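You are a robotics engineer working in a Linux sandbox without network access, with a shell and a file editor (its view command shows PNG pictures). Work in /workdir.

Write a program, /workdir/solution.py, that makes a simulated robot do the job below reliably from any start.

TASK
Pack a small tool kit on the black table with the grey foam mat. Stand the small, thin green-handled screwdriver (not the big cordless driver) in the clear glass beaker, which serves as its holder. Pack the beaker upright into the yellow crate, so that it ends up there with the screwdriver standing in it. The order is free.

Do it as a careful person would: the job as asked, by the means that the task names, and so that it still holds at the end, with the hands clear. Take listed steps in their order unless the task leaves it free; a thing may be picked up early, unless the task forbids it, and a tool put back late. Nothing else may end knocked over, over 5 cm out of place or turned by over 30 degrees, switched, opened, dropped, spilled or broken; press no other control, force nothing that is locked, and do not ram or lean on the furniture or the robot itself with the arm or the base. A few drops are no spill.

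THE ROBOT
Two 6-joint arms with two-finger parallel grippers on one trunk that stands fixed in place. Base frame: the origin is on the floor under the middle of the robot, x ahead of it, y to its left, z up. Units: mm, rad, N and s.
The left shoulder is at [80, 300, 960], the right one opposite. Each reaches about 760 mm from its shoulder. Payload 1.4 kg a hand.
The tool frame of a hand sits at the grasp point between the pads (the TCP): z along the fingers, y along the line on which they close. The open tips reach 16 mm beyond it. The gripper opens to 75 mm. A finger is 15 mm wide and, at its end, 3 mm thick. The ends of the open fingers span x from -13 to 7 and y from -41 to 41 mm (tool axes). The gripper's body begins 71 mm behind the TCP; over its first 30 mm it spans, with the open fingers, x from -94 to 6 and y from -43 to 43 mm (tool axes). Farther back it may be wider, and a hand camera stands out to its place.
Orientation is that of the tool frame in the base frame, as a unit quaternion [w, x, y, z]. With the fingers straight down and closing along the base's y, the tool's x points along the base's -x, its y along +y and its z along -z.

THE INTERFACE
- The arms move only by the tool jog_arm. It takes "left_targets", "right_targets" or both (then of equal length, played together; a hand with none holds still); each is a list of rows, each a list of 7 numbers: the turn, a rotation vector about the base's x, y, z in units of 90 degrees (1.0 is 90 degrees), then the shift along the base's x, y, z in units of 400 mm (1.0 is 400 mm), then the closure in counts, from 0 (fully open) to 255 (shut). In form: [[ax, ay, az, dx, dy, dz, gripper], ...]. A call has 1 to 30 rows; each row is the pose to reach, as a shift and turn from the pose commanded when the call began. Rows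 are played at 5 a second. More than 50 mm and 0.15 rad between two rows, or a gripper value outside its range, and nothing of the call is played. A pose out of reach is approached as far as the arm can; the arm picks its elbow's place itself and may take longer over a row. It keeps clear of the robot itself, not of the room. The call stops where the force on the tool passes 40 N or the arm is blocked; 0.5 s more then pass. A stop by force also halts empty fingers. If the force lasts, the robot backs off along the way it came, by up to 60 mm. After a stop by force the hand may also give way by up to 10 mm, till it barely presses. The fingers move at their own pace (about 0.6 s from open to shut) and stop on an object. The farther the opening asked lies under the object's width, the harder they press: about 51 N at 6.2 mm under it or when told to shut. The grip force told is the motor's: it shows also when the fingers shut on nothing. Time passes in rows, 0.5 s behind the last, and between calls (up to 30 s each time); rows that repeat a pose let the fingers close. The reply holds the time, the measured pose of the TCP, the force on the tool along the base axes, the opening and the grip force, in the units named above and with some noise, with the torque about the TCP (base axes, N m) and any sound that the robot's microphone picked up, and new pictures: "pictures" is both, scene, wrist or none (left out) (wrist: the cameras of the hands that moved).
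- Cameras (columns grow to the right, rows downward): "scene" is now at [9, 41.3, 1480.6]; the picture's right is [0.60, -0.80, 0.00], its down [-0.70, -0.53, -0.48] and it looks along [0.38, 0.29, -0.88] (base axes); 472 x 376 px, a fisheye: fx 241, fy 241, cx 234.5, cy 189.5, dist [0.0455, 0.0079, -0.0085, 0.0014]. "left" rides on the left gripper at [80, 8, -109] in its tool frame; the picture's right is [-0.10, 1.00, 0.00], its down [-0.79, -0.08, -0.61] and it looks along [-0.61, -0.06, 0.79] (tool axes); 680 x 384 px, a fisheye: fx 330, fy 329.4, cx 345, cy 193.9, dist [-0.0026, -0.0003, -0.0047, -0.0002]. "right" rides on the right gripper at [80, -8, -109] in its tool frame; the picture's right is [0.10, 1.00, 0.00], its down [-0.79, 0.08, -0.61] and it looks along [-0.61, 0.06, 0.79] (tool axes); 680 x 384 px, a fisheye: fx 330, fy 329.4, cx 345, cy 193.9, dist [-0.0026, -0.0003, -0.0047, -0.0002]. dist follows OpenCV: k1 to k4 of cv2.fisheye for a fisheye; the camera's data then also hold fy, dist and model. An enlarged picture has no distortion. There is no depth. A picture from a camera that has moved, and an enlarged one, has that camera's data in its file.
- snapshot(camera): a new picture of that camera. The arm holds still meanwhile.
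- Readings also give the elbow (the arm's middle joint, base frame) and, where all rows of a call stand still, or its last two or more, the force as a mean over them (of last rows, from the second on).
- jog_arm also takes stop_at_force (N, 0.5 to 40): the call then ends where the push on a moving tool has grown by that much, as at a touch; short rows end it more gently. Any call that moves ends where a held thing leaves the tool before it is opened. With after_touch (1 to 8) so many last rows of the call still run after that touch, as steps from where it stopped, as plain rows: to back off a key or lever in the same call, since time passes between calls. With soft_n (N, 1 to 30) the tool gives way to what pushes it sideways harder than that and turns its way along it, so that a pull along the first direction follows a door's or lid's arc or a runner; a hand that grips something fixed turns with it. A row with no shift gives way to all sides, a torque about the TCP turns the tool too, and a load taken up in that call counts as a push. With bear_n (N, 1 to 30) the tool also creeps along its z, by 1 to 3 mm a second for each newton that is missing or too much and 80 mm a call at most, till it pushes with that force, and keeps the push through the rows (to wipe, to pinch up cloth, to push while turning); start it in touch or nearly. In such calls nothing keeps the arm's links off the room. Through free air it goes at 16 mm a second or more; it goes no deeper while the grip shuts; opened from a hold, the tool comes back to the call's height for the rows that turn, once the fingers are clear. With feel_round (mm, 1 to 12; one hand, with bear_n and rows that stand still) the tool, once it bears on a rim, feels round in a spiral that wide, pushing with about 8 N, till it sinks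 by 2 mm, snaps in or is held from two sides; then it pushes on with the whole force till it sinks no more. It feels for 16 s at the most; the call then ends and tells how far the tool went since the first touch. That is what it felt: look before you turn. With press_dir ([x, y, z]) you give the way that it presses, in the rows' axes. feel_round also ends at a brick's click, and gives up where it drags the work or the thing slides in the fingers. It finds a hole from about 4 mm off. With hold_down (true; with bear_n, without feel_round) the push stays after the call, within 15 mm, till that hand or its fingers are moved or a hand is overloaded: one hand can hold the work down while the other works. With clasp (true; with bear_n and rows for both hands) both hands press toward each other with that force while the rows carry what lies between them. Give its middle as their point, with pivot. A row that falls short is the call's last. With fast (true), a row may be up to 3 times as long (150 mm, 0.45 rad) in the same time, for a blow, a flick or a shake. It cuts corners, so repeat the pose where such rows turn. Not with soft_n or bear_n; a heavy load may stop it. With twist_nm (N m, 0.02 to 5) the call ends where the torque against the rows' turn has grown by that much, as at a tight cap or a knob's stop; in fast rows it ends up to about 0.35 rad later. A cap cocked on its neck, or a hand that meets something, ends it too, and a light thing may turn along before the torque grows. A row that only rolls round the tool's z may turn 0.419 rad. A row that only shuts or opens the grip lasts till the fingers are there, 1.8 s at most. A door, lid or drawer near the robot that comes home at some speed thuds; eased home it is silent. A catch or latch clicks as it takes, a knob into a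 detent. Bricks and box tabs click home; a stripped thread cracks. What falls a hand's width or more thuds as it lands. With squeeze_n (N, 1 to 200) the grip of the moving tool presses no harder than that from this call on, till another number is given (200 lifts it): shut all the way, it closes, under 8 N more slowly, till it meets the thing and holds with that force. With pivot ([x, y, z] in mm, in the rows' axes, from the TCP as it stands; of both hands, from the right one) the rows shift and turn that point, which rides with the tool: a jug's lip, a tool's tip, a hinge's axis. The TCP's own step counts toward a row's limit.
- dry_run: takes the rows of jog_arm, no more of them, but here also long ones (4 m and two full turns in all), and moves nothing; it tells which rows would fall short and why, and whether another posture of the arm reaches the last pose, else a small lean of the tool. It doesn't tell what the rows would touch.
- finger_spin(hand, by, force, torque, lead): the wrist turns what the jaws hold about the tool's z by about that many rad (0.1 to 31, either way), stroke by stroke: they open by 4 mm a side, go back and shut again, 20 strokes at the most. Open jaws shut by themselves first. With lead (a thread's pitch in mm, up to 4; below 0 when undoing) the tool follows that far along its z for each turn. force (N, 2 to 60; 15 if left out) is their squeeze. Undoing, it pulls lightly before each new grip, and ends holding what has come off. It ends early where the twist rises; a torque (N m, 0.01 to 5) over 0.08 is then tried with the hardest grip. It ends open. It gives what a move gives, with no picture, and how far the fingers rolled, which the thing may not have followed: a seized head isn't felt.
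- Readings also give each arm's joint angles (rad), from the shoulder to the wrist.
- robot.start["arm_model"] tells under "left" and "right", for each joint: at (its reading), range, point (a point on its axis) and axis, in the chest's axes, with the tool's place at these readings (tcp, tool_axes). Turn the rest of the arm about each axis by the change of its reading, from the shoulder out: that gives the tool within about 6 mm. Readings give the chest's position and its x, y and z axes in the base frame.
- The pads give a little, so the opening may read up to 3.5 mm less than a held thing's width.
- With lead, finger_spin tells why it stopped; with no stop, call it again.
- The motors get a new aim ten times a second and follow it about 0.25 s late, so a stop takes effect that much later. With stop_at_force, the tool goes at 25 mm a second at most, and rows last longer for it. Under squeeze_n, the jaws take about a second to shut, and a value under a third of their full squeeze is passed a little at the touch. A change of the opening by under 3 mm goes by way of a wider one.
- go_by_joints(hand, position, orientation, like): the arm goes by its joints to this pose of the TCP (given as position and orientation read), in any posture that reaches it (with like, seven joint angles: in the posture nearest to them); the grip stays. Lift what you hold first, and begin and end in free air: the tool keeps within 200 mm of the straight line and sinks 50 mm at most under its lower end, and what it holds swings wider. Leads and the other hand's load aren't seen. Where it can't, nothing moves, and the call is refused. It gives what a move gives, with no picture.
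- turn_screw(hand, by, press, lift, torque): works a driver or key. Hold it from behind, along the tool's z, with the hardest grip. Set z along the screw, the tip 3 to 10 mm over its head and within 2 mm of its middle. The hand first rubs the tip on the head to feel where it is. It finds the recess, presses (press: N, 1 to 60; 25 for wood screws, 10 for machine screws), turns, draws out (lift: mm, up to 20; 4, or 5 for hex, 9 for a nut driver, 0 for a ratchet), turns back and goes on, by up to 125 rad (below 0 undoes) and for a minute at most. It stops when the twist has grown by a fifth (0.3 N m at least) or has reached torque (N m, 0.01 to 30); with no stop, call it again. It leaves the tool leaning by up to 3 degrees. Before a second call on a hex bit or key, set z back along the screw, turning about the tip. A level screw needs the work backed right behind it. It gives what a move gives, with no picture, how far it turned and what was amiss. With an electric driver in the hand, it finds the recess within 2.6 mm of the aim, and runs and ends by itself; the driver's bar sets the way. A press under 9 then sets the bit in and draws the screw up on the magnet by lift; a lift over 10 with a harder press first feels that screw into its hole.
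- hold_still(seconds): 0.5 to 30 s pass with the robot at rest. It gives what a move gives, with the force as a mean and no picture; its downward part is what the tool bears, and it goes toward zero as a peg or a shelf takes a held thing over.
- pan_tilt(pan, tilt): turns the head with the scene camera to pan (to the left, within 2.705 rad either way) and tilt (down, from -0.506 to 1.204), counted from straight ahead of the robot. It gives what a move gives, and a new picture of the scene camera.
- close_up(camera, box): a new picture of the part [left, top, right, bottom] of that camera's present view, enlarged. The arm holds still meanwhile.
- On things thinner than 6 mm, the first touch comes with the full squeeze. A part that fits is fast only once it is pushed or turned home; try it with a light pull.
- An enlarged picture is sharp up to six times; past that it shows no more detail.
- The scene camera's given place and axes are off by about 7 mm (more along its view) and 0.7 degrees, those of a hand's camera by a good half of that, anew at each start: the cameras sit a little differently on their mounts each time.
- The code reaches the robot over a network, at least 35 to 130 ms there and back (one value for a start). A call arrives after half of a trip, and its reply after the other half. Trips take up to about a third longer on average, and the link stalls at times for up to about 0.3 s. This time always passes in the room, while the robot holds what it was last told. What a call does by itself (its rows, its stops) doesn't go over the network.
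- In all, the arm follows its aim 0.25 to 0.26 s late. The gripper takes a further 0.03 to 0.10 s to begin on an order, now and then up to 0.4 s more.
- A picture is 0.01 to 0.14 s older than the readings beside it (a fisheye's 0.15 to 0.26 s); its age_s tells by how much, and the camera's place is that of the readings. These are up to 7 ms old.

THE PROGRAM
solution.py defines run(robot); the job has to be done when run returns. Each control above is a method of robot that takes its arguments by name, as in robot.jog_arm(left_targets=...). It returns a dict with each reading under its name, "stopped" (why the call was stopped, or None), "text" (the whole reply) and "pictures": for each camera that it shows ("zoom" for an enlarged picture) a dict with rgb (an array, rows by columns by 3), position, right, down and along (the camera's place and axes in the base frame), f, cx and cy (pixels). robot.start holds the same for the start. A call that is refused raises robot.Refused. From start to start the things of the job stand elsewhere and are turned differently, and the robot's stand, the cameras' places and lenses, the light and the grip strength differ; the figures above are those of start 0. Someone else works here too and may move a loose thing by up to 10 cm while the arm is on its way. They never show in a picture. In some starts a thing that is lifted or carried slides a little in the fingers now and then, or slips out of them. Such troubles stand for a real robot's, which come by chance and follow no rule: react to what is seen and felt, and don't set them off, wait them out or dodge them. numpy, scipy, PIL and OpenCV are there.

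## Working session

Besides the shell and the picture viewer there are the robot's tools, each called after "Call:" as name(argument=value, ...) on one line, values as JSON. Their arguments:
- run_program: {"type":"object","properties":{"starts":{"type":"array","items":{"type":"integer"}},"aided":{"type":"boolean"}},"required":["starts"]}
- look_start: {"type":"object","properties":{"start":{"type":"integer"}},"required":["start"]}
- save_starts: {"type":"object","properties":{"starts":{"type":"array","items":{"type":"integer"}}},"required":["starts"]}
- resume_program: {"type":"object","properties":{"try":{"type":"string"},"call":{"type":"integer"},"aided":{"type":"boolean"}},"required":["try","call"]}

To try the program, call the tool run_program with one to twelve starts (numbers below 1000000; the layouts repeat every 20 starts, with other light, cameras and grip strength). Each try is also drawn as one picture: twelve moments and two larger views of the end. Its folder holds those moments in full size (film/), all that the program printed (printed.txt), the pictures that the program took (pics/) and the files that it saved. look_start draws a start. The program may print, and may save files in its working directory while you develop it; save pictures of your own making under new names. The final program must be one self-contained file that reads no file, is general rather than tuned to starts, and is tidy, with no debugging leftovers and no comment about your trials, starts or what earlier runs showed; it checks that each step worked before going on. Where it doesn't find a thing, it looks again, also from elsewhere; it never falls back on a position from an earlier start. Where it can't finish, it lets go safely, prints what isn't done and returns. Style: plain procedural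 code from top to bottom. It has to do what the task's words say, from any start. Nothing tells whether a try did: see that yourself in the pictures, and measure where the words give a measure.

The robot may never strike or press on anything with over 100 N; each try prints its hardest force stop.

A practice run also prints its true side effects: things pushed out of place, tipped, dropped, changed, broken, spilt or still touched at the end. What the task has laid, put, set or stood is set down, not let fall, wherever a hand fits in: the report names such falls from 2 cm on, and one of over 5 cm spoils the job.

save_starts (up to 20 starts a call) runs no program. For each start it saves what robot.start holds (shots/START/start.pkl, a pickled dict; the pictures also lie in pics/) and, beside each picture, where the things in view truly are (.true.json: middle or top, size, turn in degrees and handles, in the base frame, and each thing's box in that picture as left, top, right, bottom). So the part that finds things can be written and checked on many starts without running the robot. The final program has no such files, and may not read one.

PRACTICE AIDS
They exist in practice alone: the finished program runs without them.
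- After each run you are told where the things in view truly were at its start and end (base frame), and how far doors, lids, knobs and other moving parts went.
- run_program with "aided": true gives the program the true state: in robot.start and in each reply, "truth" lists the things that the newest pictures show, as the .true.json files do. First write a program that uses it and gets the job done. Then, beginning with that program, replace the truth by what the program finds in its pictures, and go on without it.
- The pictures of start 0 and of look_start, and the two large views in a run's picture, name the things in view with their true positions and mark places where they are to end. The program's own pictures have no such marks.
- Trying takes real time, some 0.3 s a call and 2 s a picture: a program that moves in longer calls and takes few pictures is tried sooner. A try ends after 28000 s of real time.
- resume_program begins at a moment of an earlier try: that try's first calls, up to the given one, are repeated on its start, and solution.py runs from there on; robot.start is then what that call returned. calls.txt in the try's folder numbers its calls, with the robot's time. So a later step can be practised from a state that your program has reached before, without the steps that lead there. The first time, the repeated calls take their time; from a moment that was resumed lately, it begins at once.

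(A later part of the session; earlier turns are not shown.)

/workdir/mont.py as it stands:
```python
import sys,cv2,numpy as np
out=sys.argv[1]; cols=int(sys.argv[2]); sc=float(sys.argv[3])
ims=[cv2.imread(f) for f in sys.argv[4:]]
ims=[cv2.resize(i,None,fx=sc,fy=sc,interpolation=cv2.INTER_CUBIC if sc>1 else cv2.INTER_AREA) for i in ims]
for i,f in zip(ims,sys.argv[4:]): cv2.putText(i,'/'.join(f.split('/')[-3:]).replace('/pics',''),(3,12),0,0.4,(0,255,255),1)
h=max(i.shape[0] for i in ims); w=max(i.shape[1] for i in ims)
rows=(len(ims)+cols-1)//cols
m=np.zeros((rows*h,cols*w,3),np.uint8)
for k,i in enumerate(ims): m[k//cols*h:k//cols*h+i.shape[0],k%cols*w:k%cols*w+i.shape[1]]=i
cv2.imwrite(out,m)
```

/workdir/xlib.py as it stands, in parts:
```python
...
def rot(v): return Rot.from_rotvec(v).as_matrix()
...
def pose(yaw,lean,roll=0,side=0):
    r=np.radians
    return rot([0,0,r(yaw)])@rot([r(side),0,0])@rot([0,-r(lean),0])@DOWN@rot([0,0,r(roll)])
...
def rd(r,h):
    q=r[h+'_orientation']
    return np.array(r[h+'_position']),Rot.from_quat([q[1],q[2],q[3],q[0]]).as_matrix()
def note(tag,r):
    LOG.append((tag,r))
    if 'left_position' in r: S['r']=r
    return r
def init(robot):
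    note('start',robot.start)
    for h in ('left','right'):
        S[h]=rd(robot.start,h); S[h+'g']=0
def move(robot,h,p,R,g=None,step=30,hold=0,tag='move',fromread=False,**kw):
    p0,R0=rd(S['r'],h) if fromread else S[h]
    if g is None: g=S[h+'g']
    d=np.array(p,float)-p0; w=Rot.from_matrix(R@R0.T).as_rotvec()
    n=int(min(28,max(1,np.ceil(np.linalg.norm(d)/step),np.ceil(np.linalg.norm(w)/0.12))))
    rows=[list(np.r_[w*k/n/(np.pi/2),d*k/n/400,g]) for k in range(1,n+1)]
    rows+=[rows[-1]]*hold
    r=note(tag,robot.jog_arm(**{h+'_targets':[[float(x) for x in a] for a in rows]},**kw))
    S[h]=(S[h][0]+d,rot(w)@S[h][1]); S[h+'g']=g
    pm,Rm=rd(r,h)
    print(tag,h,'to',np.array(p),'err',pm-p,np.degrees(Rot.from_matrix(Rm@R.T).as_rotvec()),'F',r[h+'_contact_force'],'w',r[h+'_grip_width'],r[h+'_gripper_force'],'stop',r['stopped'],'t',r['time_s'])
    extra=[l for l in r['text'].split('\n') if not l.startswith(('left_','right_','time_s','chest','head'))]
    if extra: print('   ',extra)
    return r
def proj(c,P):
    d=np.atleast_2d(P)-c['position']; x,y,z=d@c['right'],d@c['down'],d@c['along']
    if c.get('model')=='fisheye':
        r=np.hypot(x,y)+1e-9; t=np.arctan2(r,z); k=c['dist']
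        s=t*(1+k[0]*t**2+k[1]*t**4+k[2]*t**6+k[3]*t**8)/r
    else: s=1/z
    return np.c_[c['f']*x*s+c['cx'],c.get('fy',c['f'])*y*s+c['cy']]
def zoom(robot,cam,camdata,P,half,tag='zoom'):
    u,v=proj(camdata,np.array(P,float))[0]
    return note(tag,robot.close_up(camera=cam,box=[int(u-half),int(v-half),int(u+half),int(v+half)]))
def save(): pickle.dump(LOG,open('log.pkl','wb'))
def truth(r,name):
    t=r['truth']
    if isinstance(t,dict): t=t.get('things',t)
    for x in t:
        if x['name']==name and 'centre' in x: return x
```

View /workdir/pics/m.png

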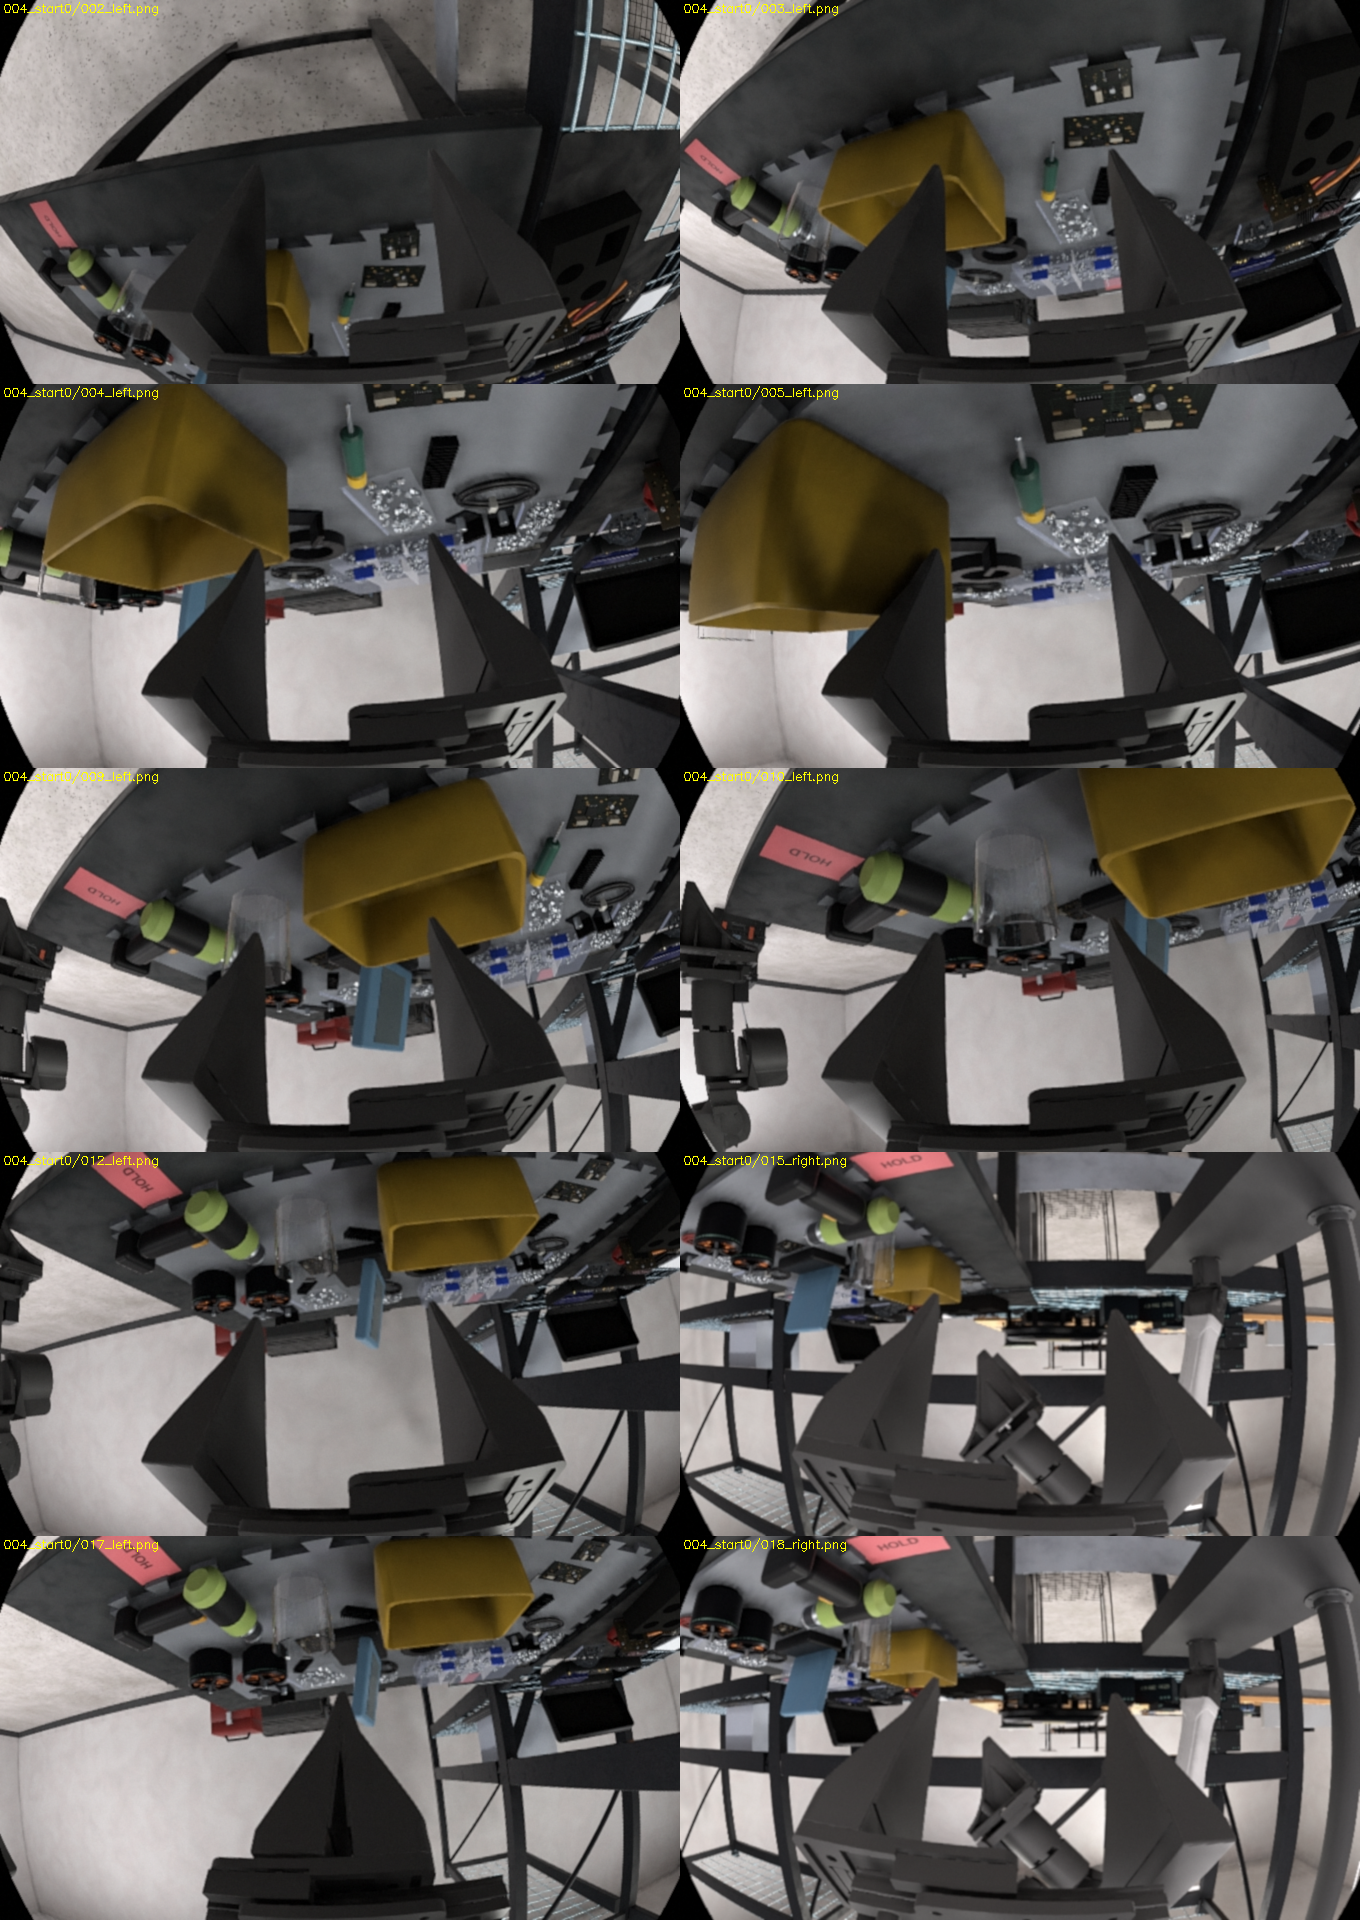

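View /workdir/pics/m2.png

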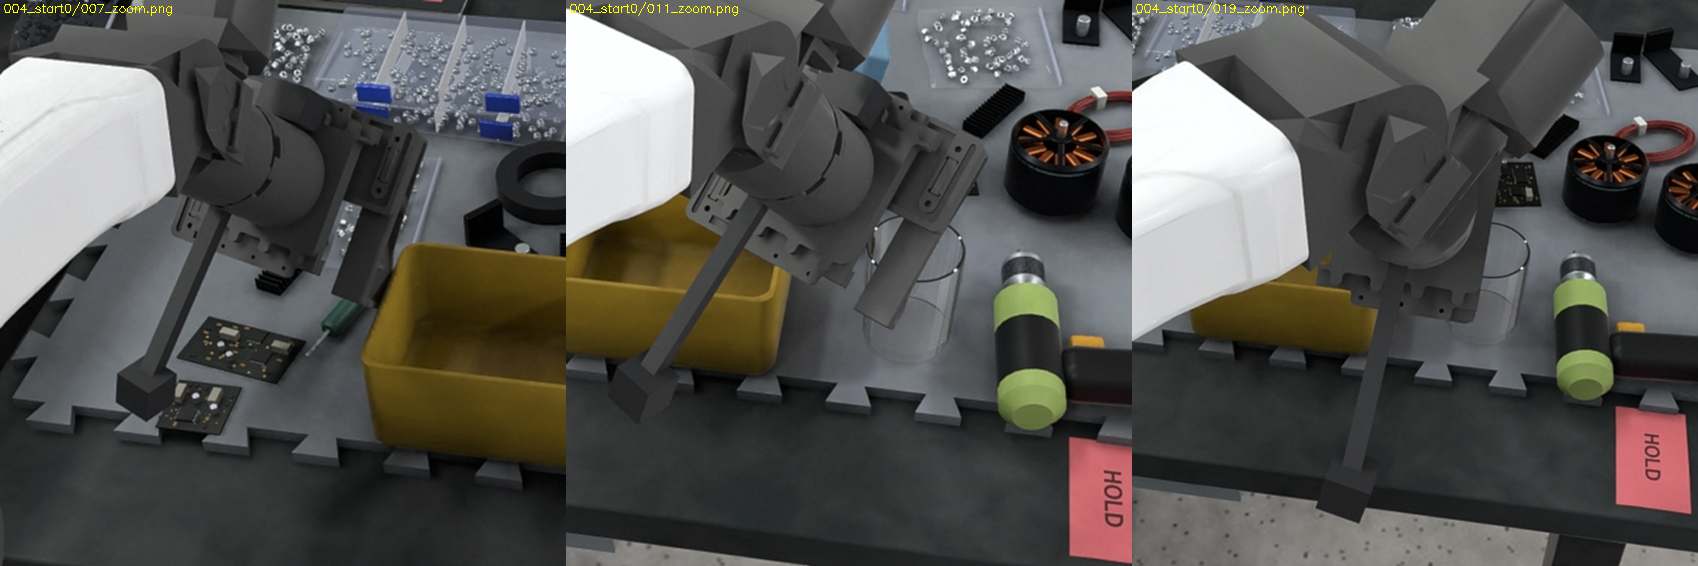

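```bash
cd /workdir; cat > ov.py <<'E'
from xlib import *
import sys
L=pickle.load(open('runs/004_start0/log.pkl','rb'))
out=[]
def rr(cx,cy,yaw,a,b,r,z):
    P=[]
    for k,(sx,sy) in enumerate([(1,1),(-1,1),(-1,-1),(1,-1)]):
        for t in np.linspace(0,np.pi/2,6)+k*np.pi/2: P.append([sx*(a-r)+r*np.cos(t),sy*(b-r)+r*np.sin(t),0])
    P=np.array(P+P[:1]); P=np.vstack([np.linspace(P[i],P[i+1],8) for i in range(len(P)-1)])
    return P@rot([0,0,np.radians(yaw)]).T+[cx,cy,z]
for tag,r in L:
    for n,c in r.get('pictures',{}).items():
        if n=='left' and tag!='start' or n=='zoom':
            im=cv2.resize(c['rgb'][:,:,::-1],None,fx=1.3,fy=1.3)
            t=np.linspace(0,6.3,50)
            for P in [rr(610,160,0,55,70,8,958),rr(610,160,0,55,70,8,888),np.c_[610+30*np.cos(t),10+30*np.sin(t),963+0*t],np.c_[610+30*np.cos(t),10+30*np.sin(t),888+0*t],np.array([[661-42.3,275+12.1,894],[661+42.3,275-12.1,894]]),np.array([[461.0, -145.0, 880.0], [546.0, -145.0, 880.0], [546.0, -95.0, 880.0], [461.0, -95.0, 880.0],[461.0, -145.0, 880.0]])]:
                cv2.polylines(im,[((proj(c,P)+.5)*1.3-.5).round().astype(np.int32)],False,(255,0,255),1)
            if n=='left':
                p,R=rd(r,'left'); w=r['left_grip_width']/2
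                for q in ([0,0,0],[7,w,16],[7,-w,16],[-13,w,16],[-13,-w,16]):
                    cv2.circle(im,tuple(((proj(c,p+R@q)[0]+.5)*1.3-.5).round().astype(int)),2,(0,255,0),-1)
                out.append(im)
            else: cv2.imwrite('pics/z.png',im)
cv2.imwrite('pics/m.png',np.vstack([np.hstack([out[1],out[2]]),np.hstack([out[4],out[7]])]))
print(L[3][1]['truth'][:3] if isinstance(L[3][1]['truth'],list) else L[3][1]['truth'])
E
python3 ov.py
```

```text
[{'name': 'trim screwdriver', 'centre': [661.0, 275.0, 894.0], 'size': [88.0, 12.0, 14.0], 'yaw': 164.0, 'tilt': 30, 'foot_top_z': [885.0, 903.0]}, {'name': 'glass beaker', 'centre': [610.0, 10.0, 925.0], 'size': [60.0, 58.0, 75.0], 'yaw': -113.0, 'tilt': 0, 'foot_top_z': [888.0, 963.0]}, {'name': 'yellow crate', 'top': [610.0, 160.0, 892.0], 'size': [102.0, 132.0], 'yaw': 180.0}]
```

View /workdir/pics/m.png

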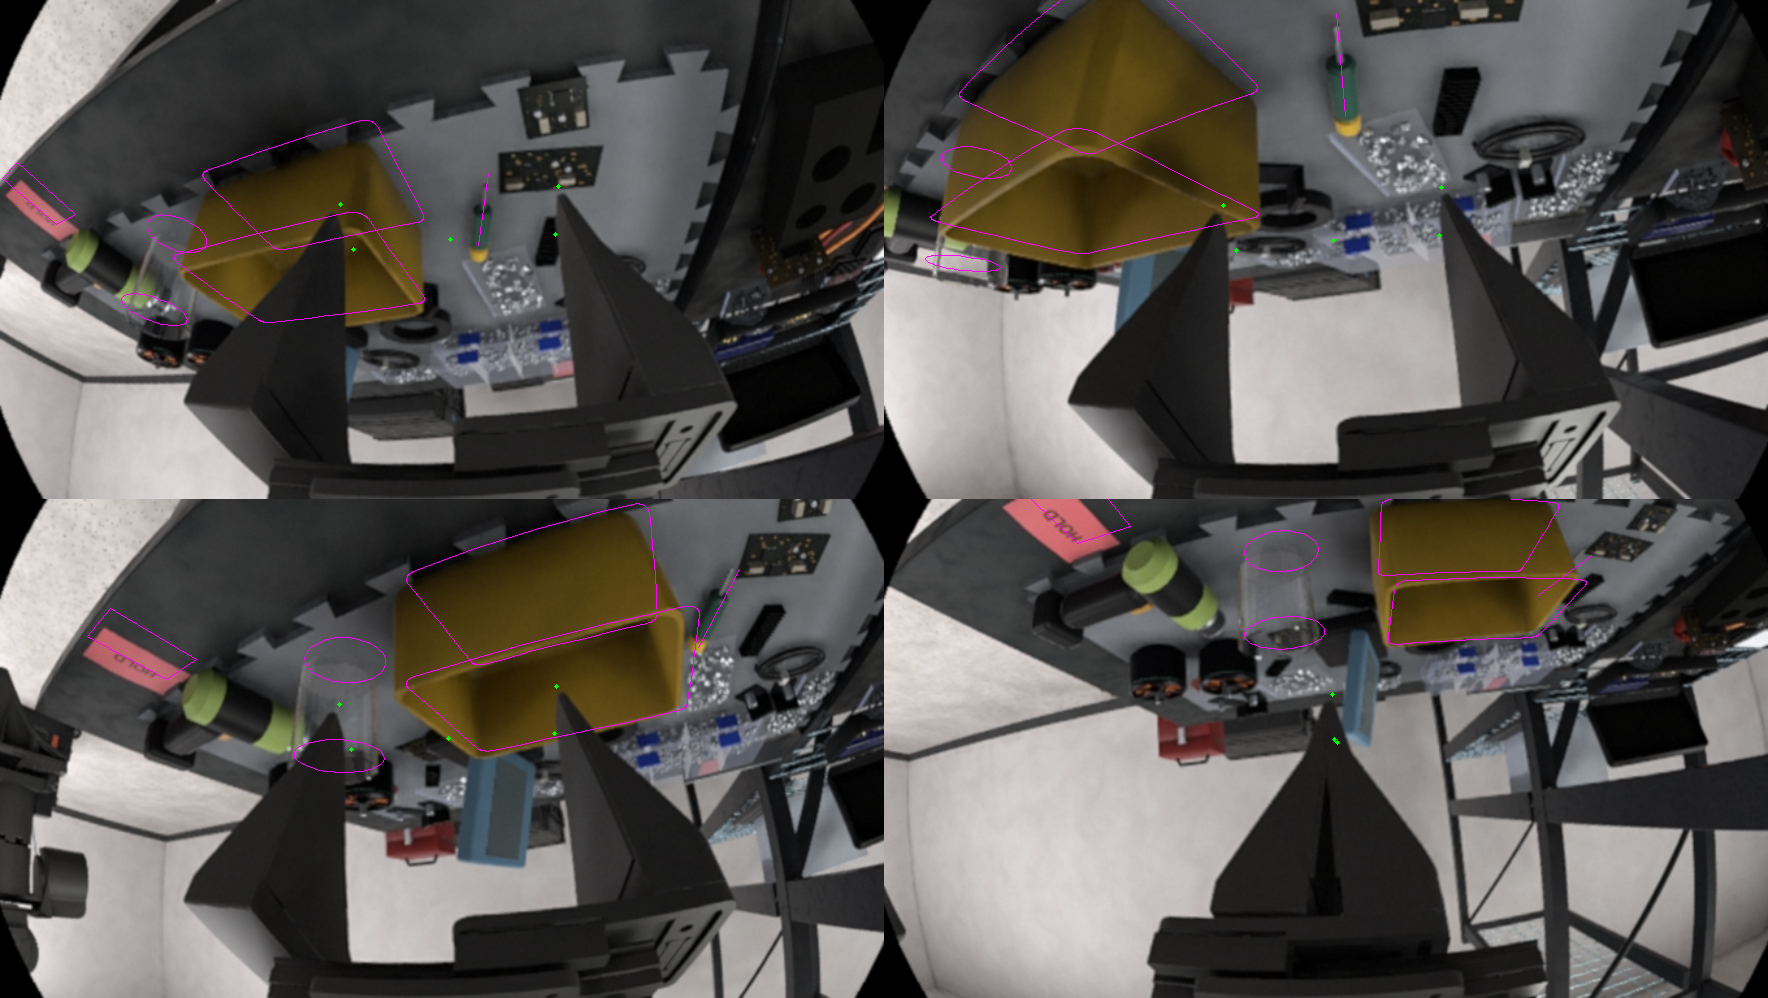

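```bash
cd /workdir; sed -i 's/^    print(tag,h/    if VERB: print(tag,h/; s/^    if extra: print/    extra=[l for l in extra if "joints allow" not in l]\n    if extra: print/; s/^LOG=\[\]/LOG=[]; VERB=0/' xlib.py
cat > x2.py <<'E'
def run(robot):
    init(robot)
    cr=np.array(truth(robot.start,'yellow crate')['centre']); bk=np.array(truth(robot.start,'glass beaker')['centre']); sd=truth(robot.start,'trim screwdriver')
    d=cr-[20,0,1490]
    sc=note('pan',robot.pan_tilt(pan=float(np.arctan2(d[1],d[0])),tilt=float(np.arctan2(-d[2],np.hypot(d[0],d[1])))))['pictures']['scene']
    zoom(robot,'scene',sc,cr,80,'wide'); zoom(robot,'scene',sc,cr,40,'crate'); zoom(robot,'scene',sc,bk,40,'beaker'); zoom(robot,'scene',sc,sd['centre'],40,'sd')
    a=sd['yaw']-164; a=(a+180)%360-180; T=rot([0,0,np.radians(a)])
    p,R=rd(robot.start,'left')
    move(robot,'left',[p[0],p[1],1000],R,fromread=True)
    for off,z,o in [((-130,100),1020,(-10,15)),((-60,110),1030,(-16,30)),((0,115),1015,(-16,42)),((-90,0),1040,(-20,35)),((-90,-90),1030,(-28,45)),((-60,-110),1010,(-25,52)),((-110,-60),1020,(50,25)),((-120,-90),1010,(70,0)),((-90,0),1040,(-20,35)),((-60,110),1030,(-16,30))]:
        P=cr+T@[off[0],off[1],0]; P[2]=z
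        move(robot,'left',P,pose(o[0]+a*0.7,o[1]),fromread=True,hold=1,pictures='wrist',tag='view')
    save()
E
cat xlib.py x2.py > solution.py
```

```text
(no output)
```

Call:
run_program(starts=[1,2,4,9,13,18], aided=true)

```text
start 1: the program ran to its end; ended at 19 s after 16 calls; force stops 0; side effects: none; picture: runs/005_start1/film.png
truly, at the start (base frame, mm): trim screwdriver middle [661.0, 225.0, 894.0], turned 164.0 degrees; glass beaker middle [590.0, -50.0, 925.0], turned 180.0 degrees; yellow crate top [598.0, 87.0, 892.0], turned -9.0 degrees; red tag middle [504.0, -170.0, 881.0], its own corners [[546.0, -145.0, 880.0], [461.0, -145.0, 880.0], [461.0, -195.0, 880.0], [546.0, -195.0, 880.0]], 100% lying open; square sensor board middle [570.0, 290.0, 890.0], turned 180.0 degrees; video transmitter board middle [622.0, 281.0, 890.0], turned -100.0 degrees; cordless driver middle [589.0, -168.0, 908.0], turned 4.0 degrees; yellow crate middle [598.0, 87.0, 923.0], turned -9.0 degrees; medium heat sink middle [706.0, 275.0, 892.0], turned 165.0 degrees; driver chuck middle [650.0, -111.0, 908.0], turned to 0.0 degrees (shut 0.0, open 360.0); foam insert middle [634.0, 527.0, 910.0], turned -168.0 degrees; open foam box middle [206.0, 578.0, 926.0], turned -179.0 degrees; large motor middle [739.0, -208.0, 919.0], turned -150.0 degrees; tied wire coil middle [775.0, 323.0, 894.0], turned -100.0 degrees; hardware bag middle [772.0, 228.0, 897.0], turned -177.0 degrees; long camera bracket middle [738.0, 133.0, 901.0], turned -130.0 degrees
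truly, at the end (base frame, mm): trim screwdriver middle [661.0, 225.0, 894.0], turned 164.0 degrees; glass beaker middle [689.0, -58.0, 926.0], turned -174.0 degrees; yellow crate top [598.0, 87.0, 892.0], turned -9.0 degrees; square sensor board middle [570.0, 290.0, 890.0], turned 180.0 degrees; yellow crate middle [598.0, 87.0, 923.0], turned -9.0 degrees; red tag middle [504.0, -170.0, 881.0], its own corners [[546.0, -145.0, 880.0], [461.0, -145.0, 880.0], [461.0, -195.0, 880.0], [546.0, -195.0, 880.0]], 100% lying open; video transmitter board middle [622.0, 281.0, 890.0], turned -100.0 degrees; medium heat sink middle [706.0, 275.0, 892.0], turned 165.0 degrees; cordless driver middle [589.0, -168.0, 908.0], turned 4.0 degrees; long camera bracket middle [738.0, 133.0, 901.0], turned -130.0 degrees; short heat sink middle [736.0, 89.0, 892.0], turned -170.0 degrees; long heat sink middle [696.0, 30.0, 892.0], turned -120.0 degrees; hardware bag middle [772.0, 228.0, 897.0], turned -177.0 degrees; tied wire coil middle [775.0, 323.0, 894.0], turned -100.0 degrees; grey foam mat middle [784.0, 81.0, 884.0], turned 180.0 degrees; driver chuck middle [650.0, -111.0, 908.0], turned to 0.0 degrees (shut 0.0, open 360.0)
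truly, parts that move: driver chuck turns from 0 (shut) to 360 (open) degrees: 0 at the start, 0 to 0 on the way, 0 at the end; driver trigger slides from 0 (shut) to 6 (open) mm: -0 at the start, -0 to -0 on the way, -0 at the end
    ["left hand out of reach, approached as far as the arm can: row 8 (row 8: the arm can't take that pose from this posture; short by 6.0 mm and 0.14 rad)"]
    ["left hand out of reach, approached as far as the arm can: row 1 (row 1: the arm can't take that pose from this posture; short by 2.0 mm and 0.105 rad)"]

start 2: the program ran to its end; ended at 19 s after 16 calls; force stops 0; side effects: none; picture: runs/005_start2/film.png
truly, at the start (base frame, mm): trim screwdriver middle [661.0, 225.0, 894.0], turned 164.0 degrees; glass beaker middle [603.0, -39.0, 925.0], turned 149.0 degrees; yellow crate top [610.0, 110.0, 892.0], turned 180.0 degrees; red tag middle [504.0, -170.0, 881.0], its own corners [[546.0, -145.0, 880.0], [461.0, -145.0, 880.0], [461.0, -195.0, 880.0], [546.0, -195.0, 880.0]], 100% lying open; square sensor board middle [570.0, 290.0, 890.0], turned 180.0 degrees; video transmitter board middle [622.0, 281.0, 890.0], turned -100.0 degrees; cordless driver middle [589.0, -168.0, 908.0], turned 4.0 degrees; yellow crate middle [610.0, 110.0, 923.0], turned 180.0 degrees; medium heat sink middle [706.0, 275.0, 892.0], turned 165.0 degrees; driver chuck middle [650.0, -111.0, 908.0], turned to 0.0 degrees (shut 0.0, open 360.0); foam insert middle [634.0, 527.0, 910.0], turned -168.0 degrees; open foam box middle [206.0, 578.0, 926.0], turned -179.0 degrees; large motor middle [739.0, -208.0, 919.0], turned -150.0 degrees; tied wire coil middle [775.0, 323.0, 894.0], turned -100.0 degrees; hardware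 bag middle [772.0, 228.0, 897.0], turned -177.0 degrees; long camera bracket middle [738.0, 133.0, 901.0], turned -130.0 degrees
truly, at the end (base frame, mm): trim screwdriver middle [661.0, 225.0, 894.0], turned 164.0 degrees; glass beaker middle [603.0, -39.0, 925.0], turned 149.0 degrees; yellow crate top [610.0, 110.0, 892.0], turned 180.0 degrees; red tag middle [504.0, -170.0, 881.0], its own corners [[546.0, -145.0, 880.0], [461.0, -145.0, 880.0], [461.0, -195.0, 880.0], [546.0, -195.0, 880.0]], 100% lying open; square sensor board middle [570.0, 290.0, 890.0], turned 180.0 degrees; yellow crate middle [610.0, 110.0, 923.0], turned 180.0 degrees; video transmitter board middle [622.0, 281.0, 890.0], turned -100.0 degrees; medium heat sink middle [706.0, 275.0, 892.0], turned 165.0 degrees; cordless driver middle [589.0, -168.0, 908.0], turned 4.0 degrees; long camera bracket middle [738.0, 133.0, 901.0], turned -130.0 degrees; hardware bag middle [772.0, 228.0, 897.0], turned -177.0 degrees; short heat sink middle [736.0, 89.0, 892.0], turned -170.0 degrees; long heat sink middle [696.0, 30.0, 892.0], turned -120.0 degrees; tied wire coil middle [775.0, 323.0, 894.0], turned -100.0 degrees; driver chuck middle [650.0, -111.0, 908.0], turned to 0.0 degrees (shut 0.0, open 360.0); grey foam mat middle [784.0, 81.0, 884.0], turned 180.0 degrees
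truly, parts that move: driver chuck turns from 0 (shut) to 360 (open) degrees: 0 at the start, 0 to 0 on the way, 0 at the end; driver trigger slides from 0 (shut) to 6 (open) mm: -0 at the start, -0 to -0 on the way, -0 at the end
    ["left hand out of reach, approached as far as the arm can: row 8 (row 8: the arm can't take that pose from this posture; short by 4.0 mm and 0.087 rad)"]
    ["left hand out of reach, approached as far as the arm can: row 1 (row 1: the arm can't take that pose from this posture; short by 3.0 mm and 0.105 rad)"]

start 4: the program ran to its end; ended at 18 s after 16 calls; force stops 0; side effects: none; picture: runs/005_start4/film.png
truly, at the start (base frame, mm): trim screwdriver middle [661.0, 225.0, 894.0], turned 164.0 degrees; glass beaker middle [644.0, -43.0, 925.0], turned -8.0 degrees; yellow crate top [610.0, 110.0, 892.0], turned 180.0 degrees; red tag middle [504.0, -170.0, 881.0], its own corners [[546.0, -145.0, 880.0], [461.0, -145.0, 880.0], [461.0, -195.0, 880.0], [546.0, -195.0, 880.0]], 100% lying open; square sensor board middle [570.0, 290.0, 890.0], turned 180.0 degrees; video transmitter board middle [622.0, 281.0, 890.0], turned -100.0 degrees; cordless driver middle [589.0, -168.0, 908.0], turned 4.0 degrees; yellow crate middle [610.0, 110.0, 923.0], turned 180.0 degrees; medium heat sink middle [706.0, 275.0, 892.0], turned 165.0 degrees; driver chuck middle [650.0, -111.0, 908.0], turned to 0.0 degrees (shut 0.0, open 360.0); foam insert middle [634.0, 527.0, 910.0], turned -168.0 degrees; open foam box middle [206.0, 578.0, 926.0], turned -179.0 degrees; large motor middle [739.0, -208.0, 919.0], turned -150.0 degrees; tied wire coil middle [775.0, 323.0, 894.0], turned -100.0 degrees; hardware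 bag middle [772.0, 228.0, 897.0], turned -177.0 degrees; long camera bracket middle [738.0, 133.0, 901.0], turned -130.0 degrees
truly, at the end (base frame, mm): trim screwdriver middle [661.0, 225.0, 894.0], turned 164.0 degrees; glass beaker middle [644.0, -43.0, 925.0], turned -8.0 degrees; yellow crate top [610.0, 110.0, 892.0], turned 180.0 degrees; square sensor board middle [570.0, 290.0, 890.0], turned 180.0 degrees; red tag middle [504.0, -170.0, 881.0], its own corners [[546.0, -145.0, 880.0], [461.0, -145.0, 880.0], [461.0, -195.0, 880.0], [546.0, -195.0, 880.0]], 100% lying open; video transmitter board middle [622.0, 281.0, 890.0], turned -100.0 degrees; yellow crate middle [610.0, 110.0, 923.0], turned 180.0 degrees; medium heat sink middle [706.0, 275.0, 892.0], turned 165.0 degrees; cordless driver middle [589.0, -168.0, 908.0], turned 4.0 degrees; long camera bracket middle [738.0, 133.0, 901.0], turned -130.0 degrees; hardware bag middle [772.0, 228.0, 897.0], turned -177.0 degrees; short heat sink middle [736.0, 89.0, 892.0], turned -170.0 degrees; long heat sink middle [696.0, 30.0, 892.0], turned -120.0 degrees; tied wire coil middle [775.0, 323.0, 894.0], turned -100.0 degrees; driver chuck middle [650.0, -111.0, 908.0], turned to 0.0 degrees (shut 0.0, open 360.0); grey foam mat middle [784.0, 81.0, 884.0], turned 180.0 degrees
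truly, parts that move: driver chuck turns from 0 (shut) to 360 (open) degrees: 0 at the start, 0 to 0 on the way, 0 at the end; driver trigger slides from 0 (shut) to 6 (open) mm: -0 at the start, -0 to -0 on the way, -0 at the end
    ["left hand out of reach, approached as far as the arm can: row 8 (row 8: the arm can't take that pose from this posture; short by 4.0 mm and 0.087 rad)"]
    ["left hand out of reach, approached as far as the arm can: row 1 (row 1: the arm can't take that pose from this posture; short by 3.0 mm and 0.105 rad)"]

start 9: the program ran to its end; ended at 19 s after 16 calls; force stops 0; side effects: none; picture: runs/005_start9/film.png
truly, at the start (base frame, mm): trim screwdriver middle [661.0, 275.0, 894.0], turned 164.0 degrees; glass beaker middle [614.0, 36.0, 925.0], turned 109.0 degrees; yellow crate top [610.0, 160.0, 892.0], turned 180.0 degrees; square sensor board middle [570.0, 340.0, 890.0], turned 180.0 degrees; red tag middle [504.0, -120.0, 881.0], its own corners [[546.0, -95.0, 880.0], [461.0, -95.0, 880.0], [461.0, -145.0, 880.0], [546.0, -145.0, 880.0]], 100% lying open; video transmitter board middle [622.0, 331.0, 890.0], turned -100.0 degrees; yellow crate middle [610.0, 160.0, 923.0], turned 180.0 degrees; cordless driver middle [589.0, -118.0, 908.0], turned 4.0 degrees; medium heat sink middle [706.0, 325.0, 892.0], turned 165.0 degrees; driver chuck middle [650.0, -61.0, 908.0], turned to 0.0 degrees (shut 0.0, open 360.0); long camera bracket middle [738.0, 183.0, 901.0], turned -130.0 degrees; foam insert middle [634.0, 577.0, 910.0], turned -168.0 degrees; long heat sink middle [696.0, 80.0, 892.0], turned -120.0 degrees; large motor middle [739.0, -158.0, 919.0], turned -150.0 degrees; hardware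 bag middle [772.0, 278.0, 897.0], turned -177.0 degrees; short heat sink middle [736.0, 139.0, 892.0], turned -170.0 degrees
truly, at the end (base frame, mm): trim screwdriver middle [661.0, 275.0, 894.0], turned 164.0 degrees; glass beaker middle [614.0, 36.0, 925.0], turned 109.0 degrees; yellow crate top [610.0, 160.0, 892.0], turned 180.0 degrees; square sensor board middle [570.0, 340.0, 890.0], turned 180.0 degrees; video transmitter board middle [622.0, 331.0, 890.0], turned -100.0 degrees; yellow crate middle [610.0, 160.0, 923.0], turned 180.0 degrees; red tag middle [504.0, -120.0, 881.0], its own corners [[546.0, -95.0, 880.0], [461.0, -95.0, 880.0], [461.0, -145.0, 880.0], [546.0, -145.0, 880.0]], 100% lying open; medium heat sink middle [706.0, 325.0, 892.0], turned 165.0 degrees; long camera bracket middle [738.0, 183.0, 901.0], turned -130.0 degrees; hardware bag middle [772.0, 278.0, 897.0], turned -177.0 degrees; short heat sink middle [736.0, 139.0, 892.0], turned -170.0 degrees; cordless driver middle [589.0, -118.0, 908.0], turned 4.0 degrees; long heat sink middle [696.0, 80.0, 892.0], turned -120.0 degrees; tied wire coil middle [775.0, 373.0, 894.0], turned -100.0 degrees; grey foam mat middle [784.0, 131.0, 884.0], turned 180.0 degrees; tape roll middle [816.0, 168.0, 895.0], turned 180.0 degrees
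truly, parts that move: driver chuck turns from 0 (shut) to 360 (open) degrees: 0 at the start, 0 to 0 on the way, 0 at the end; driver trigger slides from 0 (shut) to 6 (open) mm: -0 at the start, -0 to -0 on the way, -0 at the end
    ['left hand out of reach, approached as far as the arm can: row 10 (row 10: joint 4 at its end (1 is at the shoulder); short by 2.0 mm and 0.07 rad)']
    ['left hand out of reach, approached as far as the arm can: row 1 (row 1: joint 4 at its end (1 is at the shoulder); short by 4.0 mm and 0.087 rad)']

start 13: the program ran to its end; ended at 20 s after 16 calls; force stops 0; side effects: none; picture: runs/005_start13/film.png
truly, at the start (base frame, mm): trim screwdriver middle [661.0, 275.0, 894.0], turned 164.0 degrees; glass beaker middle [632.0, 7.0, 925.0], turned 86.0 degrees; yellow crate top [591.0, 147.0, 892.0], turned -180.0 degrees; square sensor board middle [570.0, 340.0, 890.0], turned 180.0 degrees; red tag middle [504.0, -120.0, 881.0], its own corners [[546.0, -95.0, 880.0], [461.0, -95.0, 880.0], [461.0, -145.0, 880.0], [546.0, -145.0, 880.0]], 100% lying open; video transmitter board middle [622.0, 331.0, 890.0], turned -100.0 degrees; yellow crate middle [591.0, 147.0, 923.0], turned -180.0 degrees; cordless driver middle [589.0, -118.0, 908.0], turned 4.0 degrees; medium heat sink middle [706.0, 325.0, 892.0], turned 165.0 degrees; driver chuck middle [650.0, -61.0, 908.0], turned to 0.0 degrees (shut 0.0, open 360.0); long camera bracket middle [738.0, 183.0, 901.0], turned -130.0 degrees; foam insert middle [634.0, 577.0, 910.0], turned -168.0 degrees; large motor middle [739.0, -158.0, 919.0], turned -150.0 degrees; long heat sink middle [696.0, 80.0, 892.0], turned -120.0 degrees; hardware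 bag middle [772.0, 278.0, 897.0], turned -177.0 degrees; open foam box middle [206.0, 628.0, 926.0], turned -179.0 degrees
truly, at the end (base frame, mm): trim screwdriver middle [661.0, 275.0, 894.0], turned 164.0 degrees; glass beaker middle [632.0, 7.0, 925.0], turned 86.0 degrees; yellow crate top [591.0, 147.0, 892.0], turned -180.0 degrees; square sensor board middle [570.0, 340.0, 890.0], turned 180.0 degrees; yellow crate middle [591.0, 147.0, 923.0], turned -180.0 degrees; video transmitter board middle [622.0, 331.0, 890.0], turned -100.0 degrees; red tag middle [504.0, -120.0, 881.0], its own corners [[546.0, -95.0, 880.0], [461.0, -95.0, 880.0], [461.0, -145.0, 880.0], [546.0, -145.0, 880.0]], 100% lying open; medium heat sink middle [706.0, 325.0, 892.0], turned 165.0 degrees; cordless driver middle [589.0, -118.0, 908.0], turned 4.0 degrees; long camera bracket middle [738.0, 183.0, 901.0], turned -130.0 degrees; short heat sink middle [736.0, 139.0, 892.0], turned -170.0 degrees; hardware bag middle [772.0, 278.0, 897.0], turned -177.0 degrees; long heat sink middle [696.0, 80.0, 892.0], turned -120.0 degrees; tied wire coil middle [775.0, 373.0, 894.0], turned -100.0 degrees; grey foam mat middle [784.0, 131.0, 884.0], turned 180.0 degrees; tape roll middle [816.0, 168.0, 895.0], turned 180.0 degrees
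truly, parts that move: driver chuck turns from 0 (shut) to 360 (open) degrees: 0 at the start, 0 to 0 on the way, 0 at the end; driver trigger slides from 0 (shut) to 6 (open) mm: -0 at the start, -0 to -0 on the way, -0 at the end
    ['left hand out of reach, approached as far as the arm can: row 11 (row 11: joint 4 at its end (1 is at the shoulder); short by 5.0 mm and 0.122 rad)']
    ['left hand out of reach, approached as far as the arm can: row 1 (row 1: joint 4 at its end (1 is at the shoulder); short by 3.0 mm and 0.087 rad)']

start 18: the program ran to its end; ended at 21 s after 16 calls; force stops 0; side effects: none; picture: runs/005_start18/film.png
truly, at the start (base frame, mm): trim screwdriver middle [343.0, 591.0, 894.0], turned -151.0 degrees; glass beaker middle [462.0, 354.0, 925.0], turned 145.0 degrees; square sensor board middle [234.0, 573.0, 890.0], turned -135.0 degrees; video transmitter board middle [277.0, 604.0, 890.0], turned -55.0 degrees; yellow crate middle [382.0, 470.0, 923.0], turned 33.0 degrees; foam insert middle [111.0, 785.0, 910.0], turned -123.0 degrees; tied wire coil middle [355.0, 741.0, 894.0], turned -55.0 degrees; hardware bag middle [420.0, 672.0, 897.0], turned -132.0 degrees; long camera bracket middle [463.0, 581.0, 901.0], turned -85.0 degrees; short camera bracket middle [419.0, 759.0, 901.0], turned -95.0 degrees; long heat sink middle [506.0, 478.0, 892.0], turned -75.0 degrees; tiny camera bracket middle [391.0, 790.0, 901.0], turned -135.0 degrees; power board middle [221.0, 891.0, 923.0], turned -115.0 degrees; grey foam mat middle [532.0, 576.0, 884.0], turned -135.0 degrees; open foam box middle [-228.0, 519.0, 926.0], turned -134.0 degrees; tape roll middle [529.0, 625.0, 895.0], turned -135.0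 degrees
truly, at the end (base frame, mm): trim screwdriver middle [343.0, 591.0, 894.0], turned -151.0 degrees; glass beaker middle [462.0, 354.0, 925.0], turned 145.0 degrees; square sensor board middle [234.0, 573.0, 890.0], turned -135.0 degrees; yellow crate middle [382.0, 470.0, 923.0], turned 33.0 degrees; video transmitter board middle [277.0, 604.0, 890.0], turned -55.0 degrees; medium heat sink middle [341.0, 658.0, 892.0], turned -150.0 degrees; long camera bracket middle [463.0, 581.0, 901.0], turned -85.0 degrees; hardware bag middle [420.0, 672.0, 897.0], turned -132.0 degrees; short heat sink middle [493.0, 548.0, 892.0], turned -125.0 degrees; long heat sink middle [506.0, 478.0, 892.0], turned -75.0 degrees; tied wire coil middle [355.0, 741.0, 894.0], turned -55.0 degrees; grey foam mat middle [532.0, 576.0, 884.0], turned -135.0 degrees; tape roll middle [529.0, 625.0, 895.0], turned -135.0 degrees; telemetry unit middle [579.0, 523.0, 953.0], turned -127.0 degrees; short camera bracket middle [419.0, 759.0, 901.0], turned -95.0 degrees; foam insert middle [111.0, 785.0, 910.0], turned -123.0 degrees
truly, parts that move: driver chuck turns from 0 (shut) to 360 (open) degrees: 0 at the start, 0 to 0 on the way, 0 at the end; driver trigger slides from 0 (shut) to 6 (open) mm: -0 at the start, -0 to -0 on the way, -0 at the end
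```

```bash
cd /workdir; python3 -c "
from xlib import *
L=pickle.load(open('runs/005_start1/log.pkl','rb'))
for t,r in L:
    b=truth(r,'glass beaker') if 'truth' in r else None
    print(t,r.get('time_s'),r.get('left_position'),b and b['centre'])
"; python3 mont.py pics/m.png 3 0.9 $(ls runs/005_start1/pics/*left.png | sed -n 2,10p)
```

```text
start 0.0 [399.7, 297.3, 885.5] [590.0, -50.0, 925.0]
pan 1.2 [399.8, 297.0, 885.5] [590.0, -50.0, 925.0]
wide None None [590.0, -50.0, 925.0]
crate None None [590.0, -50.0, 925.0]
beaker None None [590.0, -50.0, 925.0]
sd None None [590.0, -50.0, 925.0]
move 2.9 [398.8, 297.0, 999.5] [590.0, -50.0, 925.0]
view 4.7 [466.9, 188.5, 1023.1] [590.0, -50.0, 925.0]
view 6.1 [536.7, 195.1, 1031.5] [590.0, -50.0, 925.0]
view 7.4 [599.0, 201.8, 1017.4] [590.0, -50.0, 925.0]
view 9.2 [510.6, 87.2, 1027.2] [590.0, -50.0, 925.0]
view 10.8 [507.7, -2.4, 1030.7] [590.0, -50.0, 925.0]
view 12.0 [536.9, -20.8, 1022.1] [652.0, -55.0, 926.0]
view 14.2 [510.4, 4.8, 1025.2] [689.0, -58.0, 926.0]
view 14.9 [511.9, 2.7, 1007.7] [689.0, -58.0, 926.0]
view 16.9 [504.4, 88.7, 1046.5] [689.0, -58.0, 926.0]
view 18.5 [537.0, 198.4, 1030.3] [689.0, -58.0, 926.0]
```

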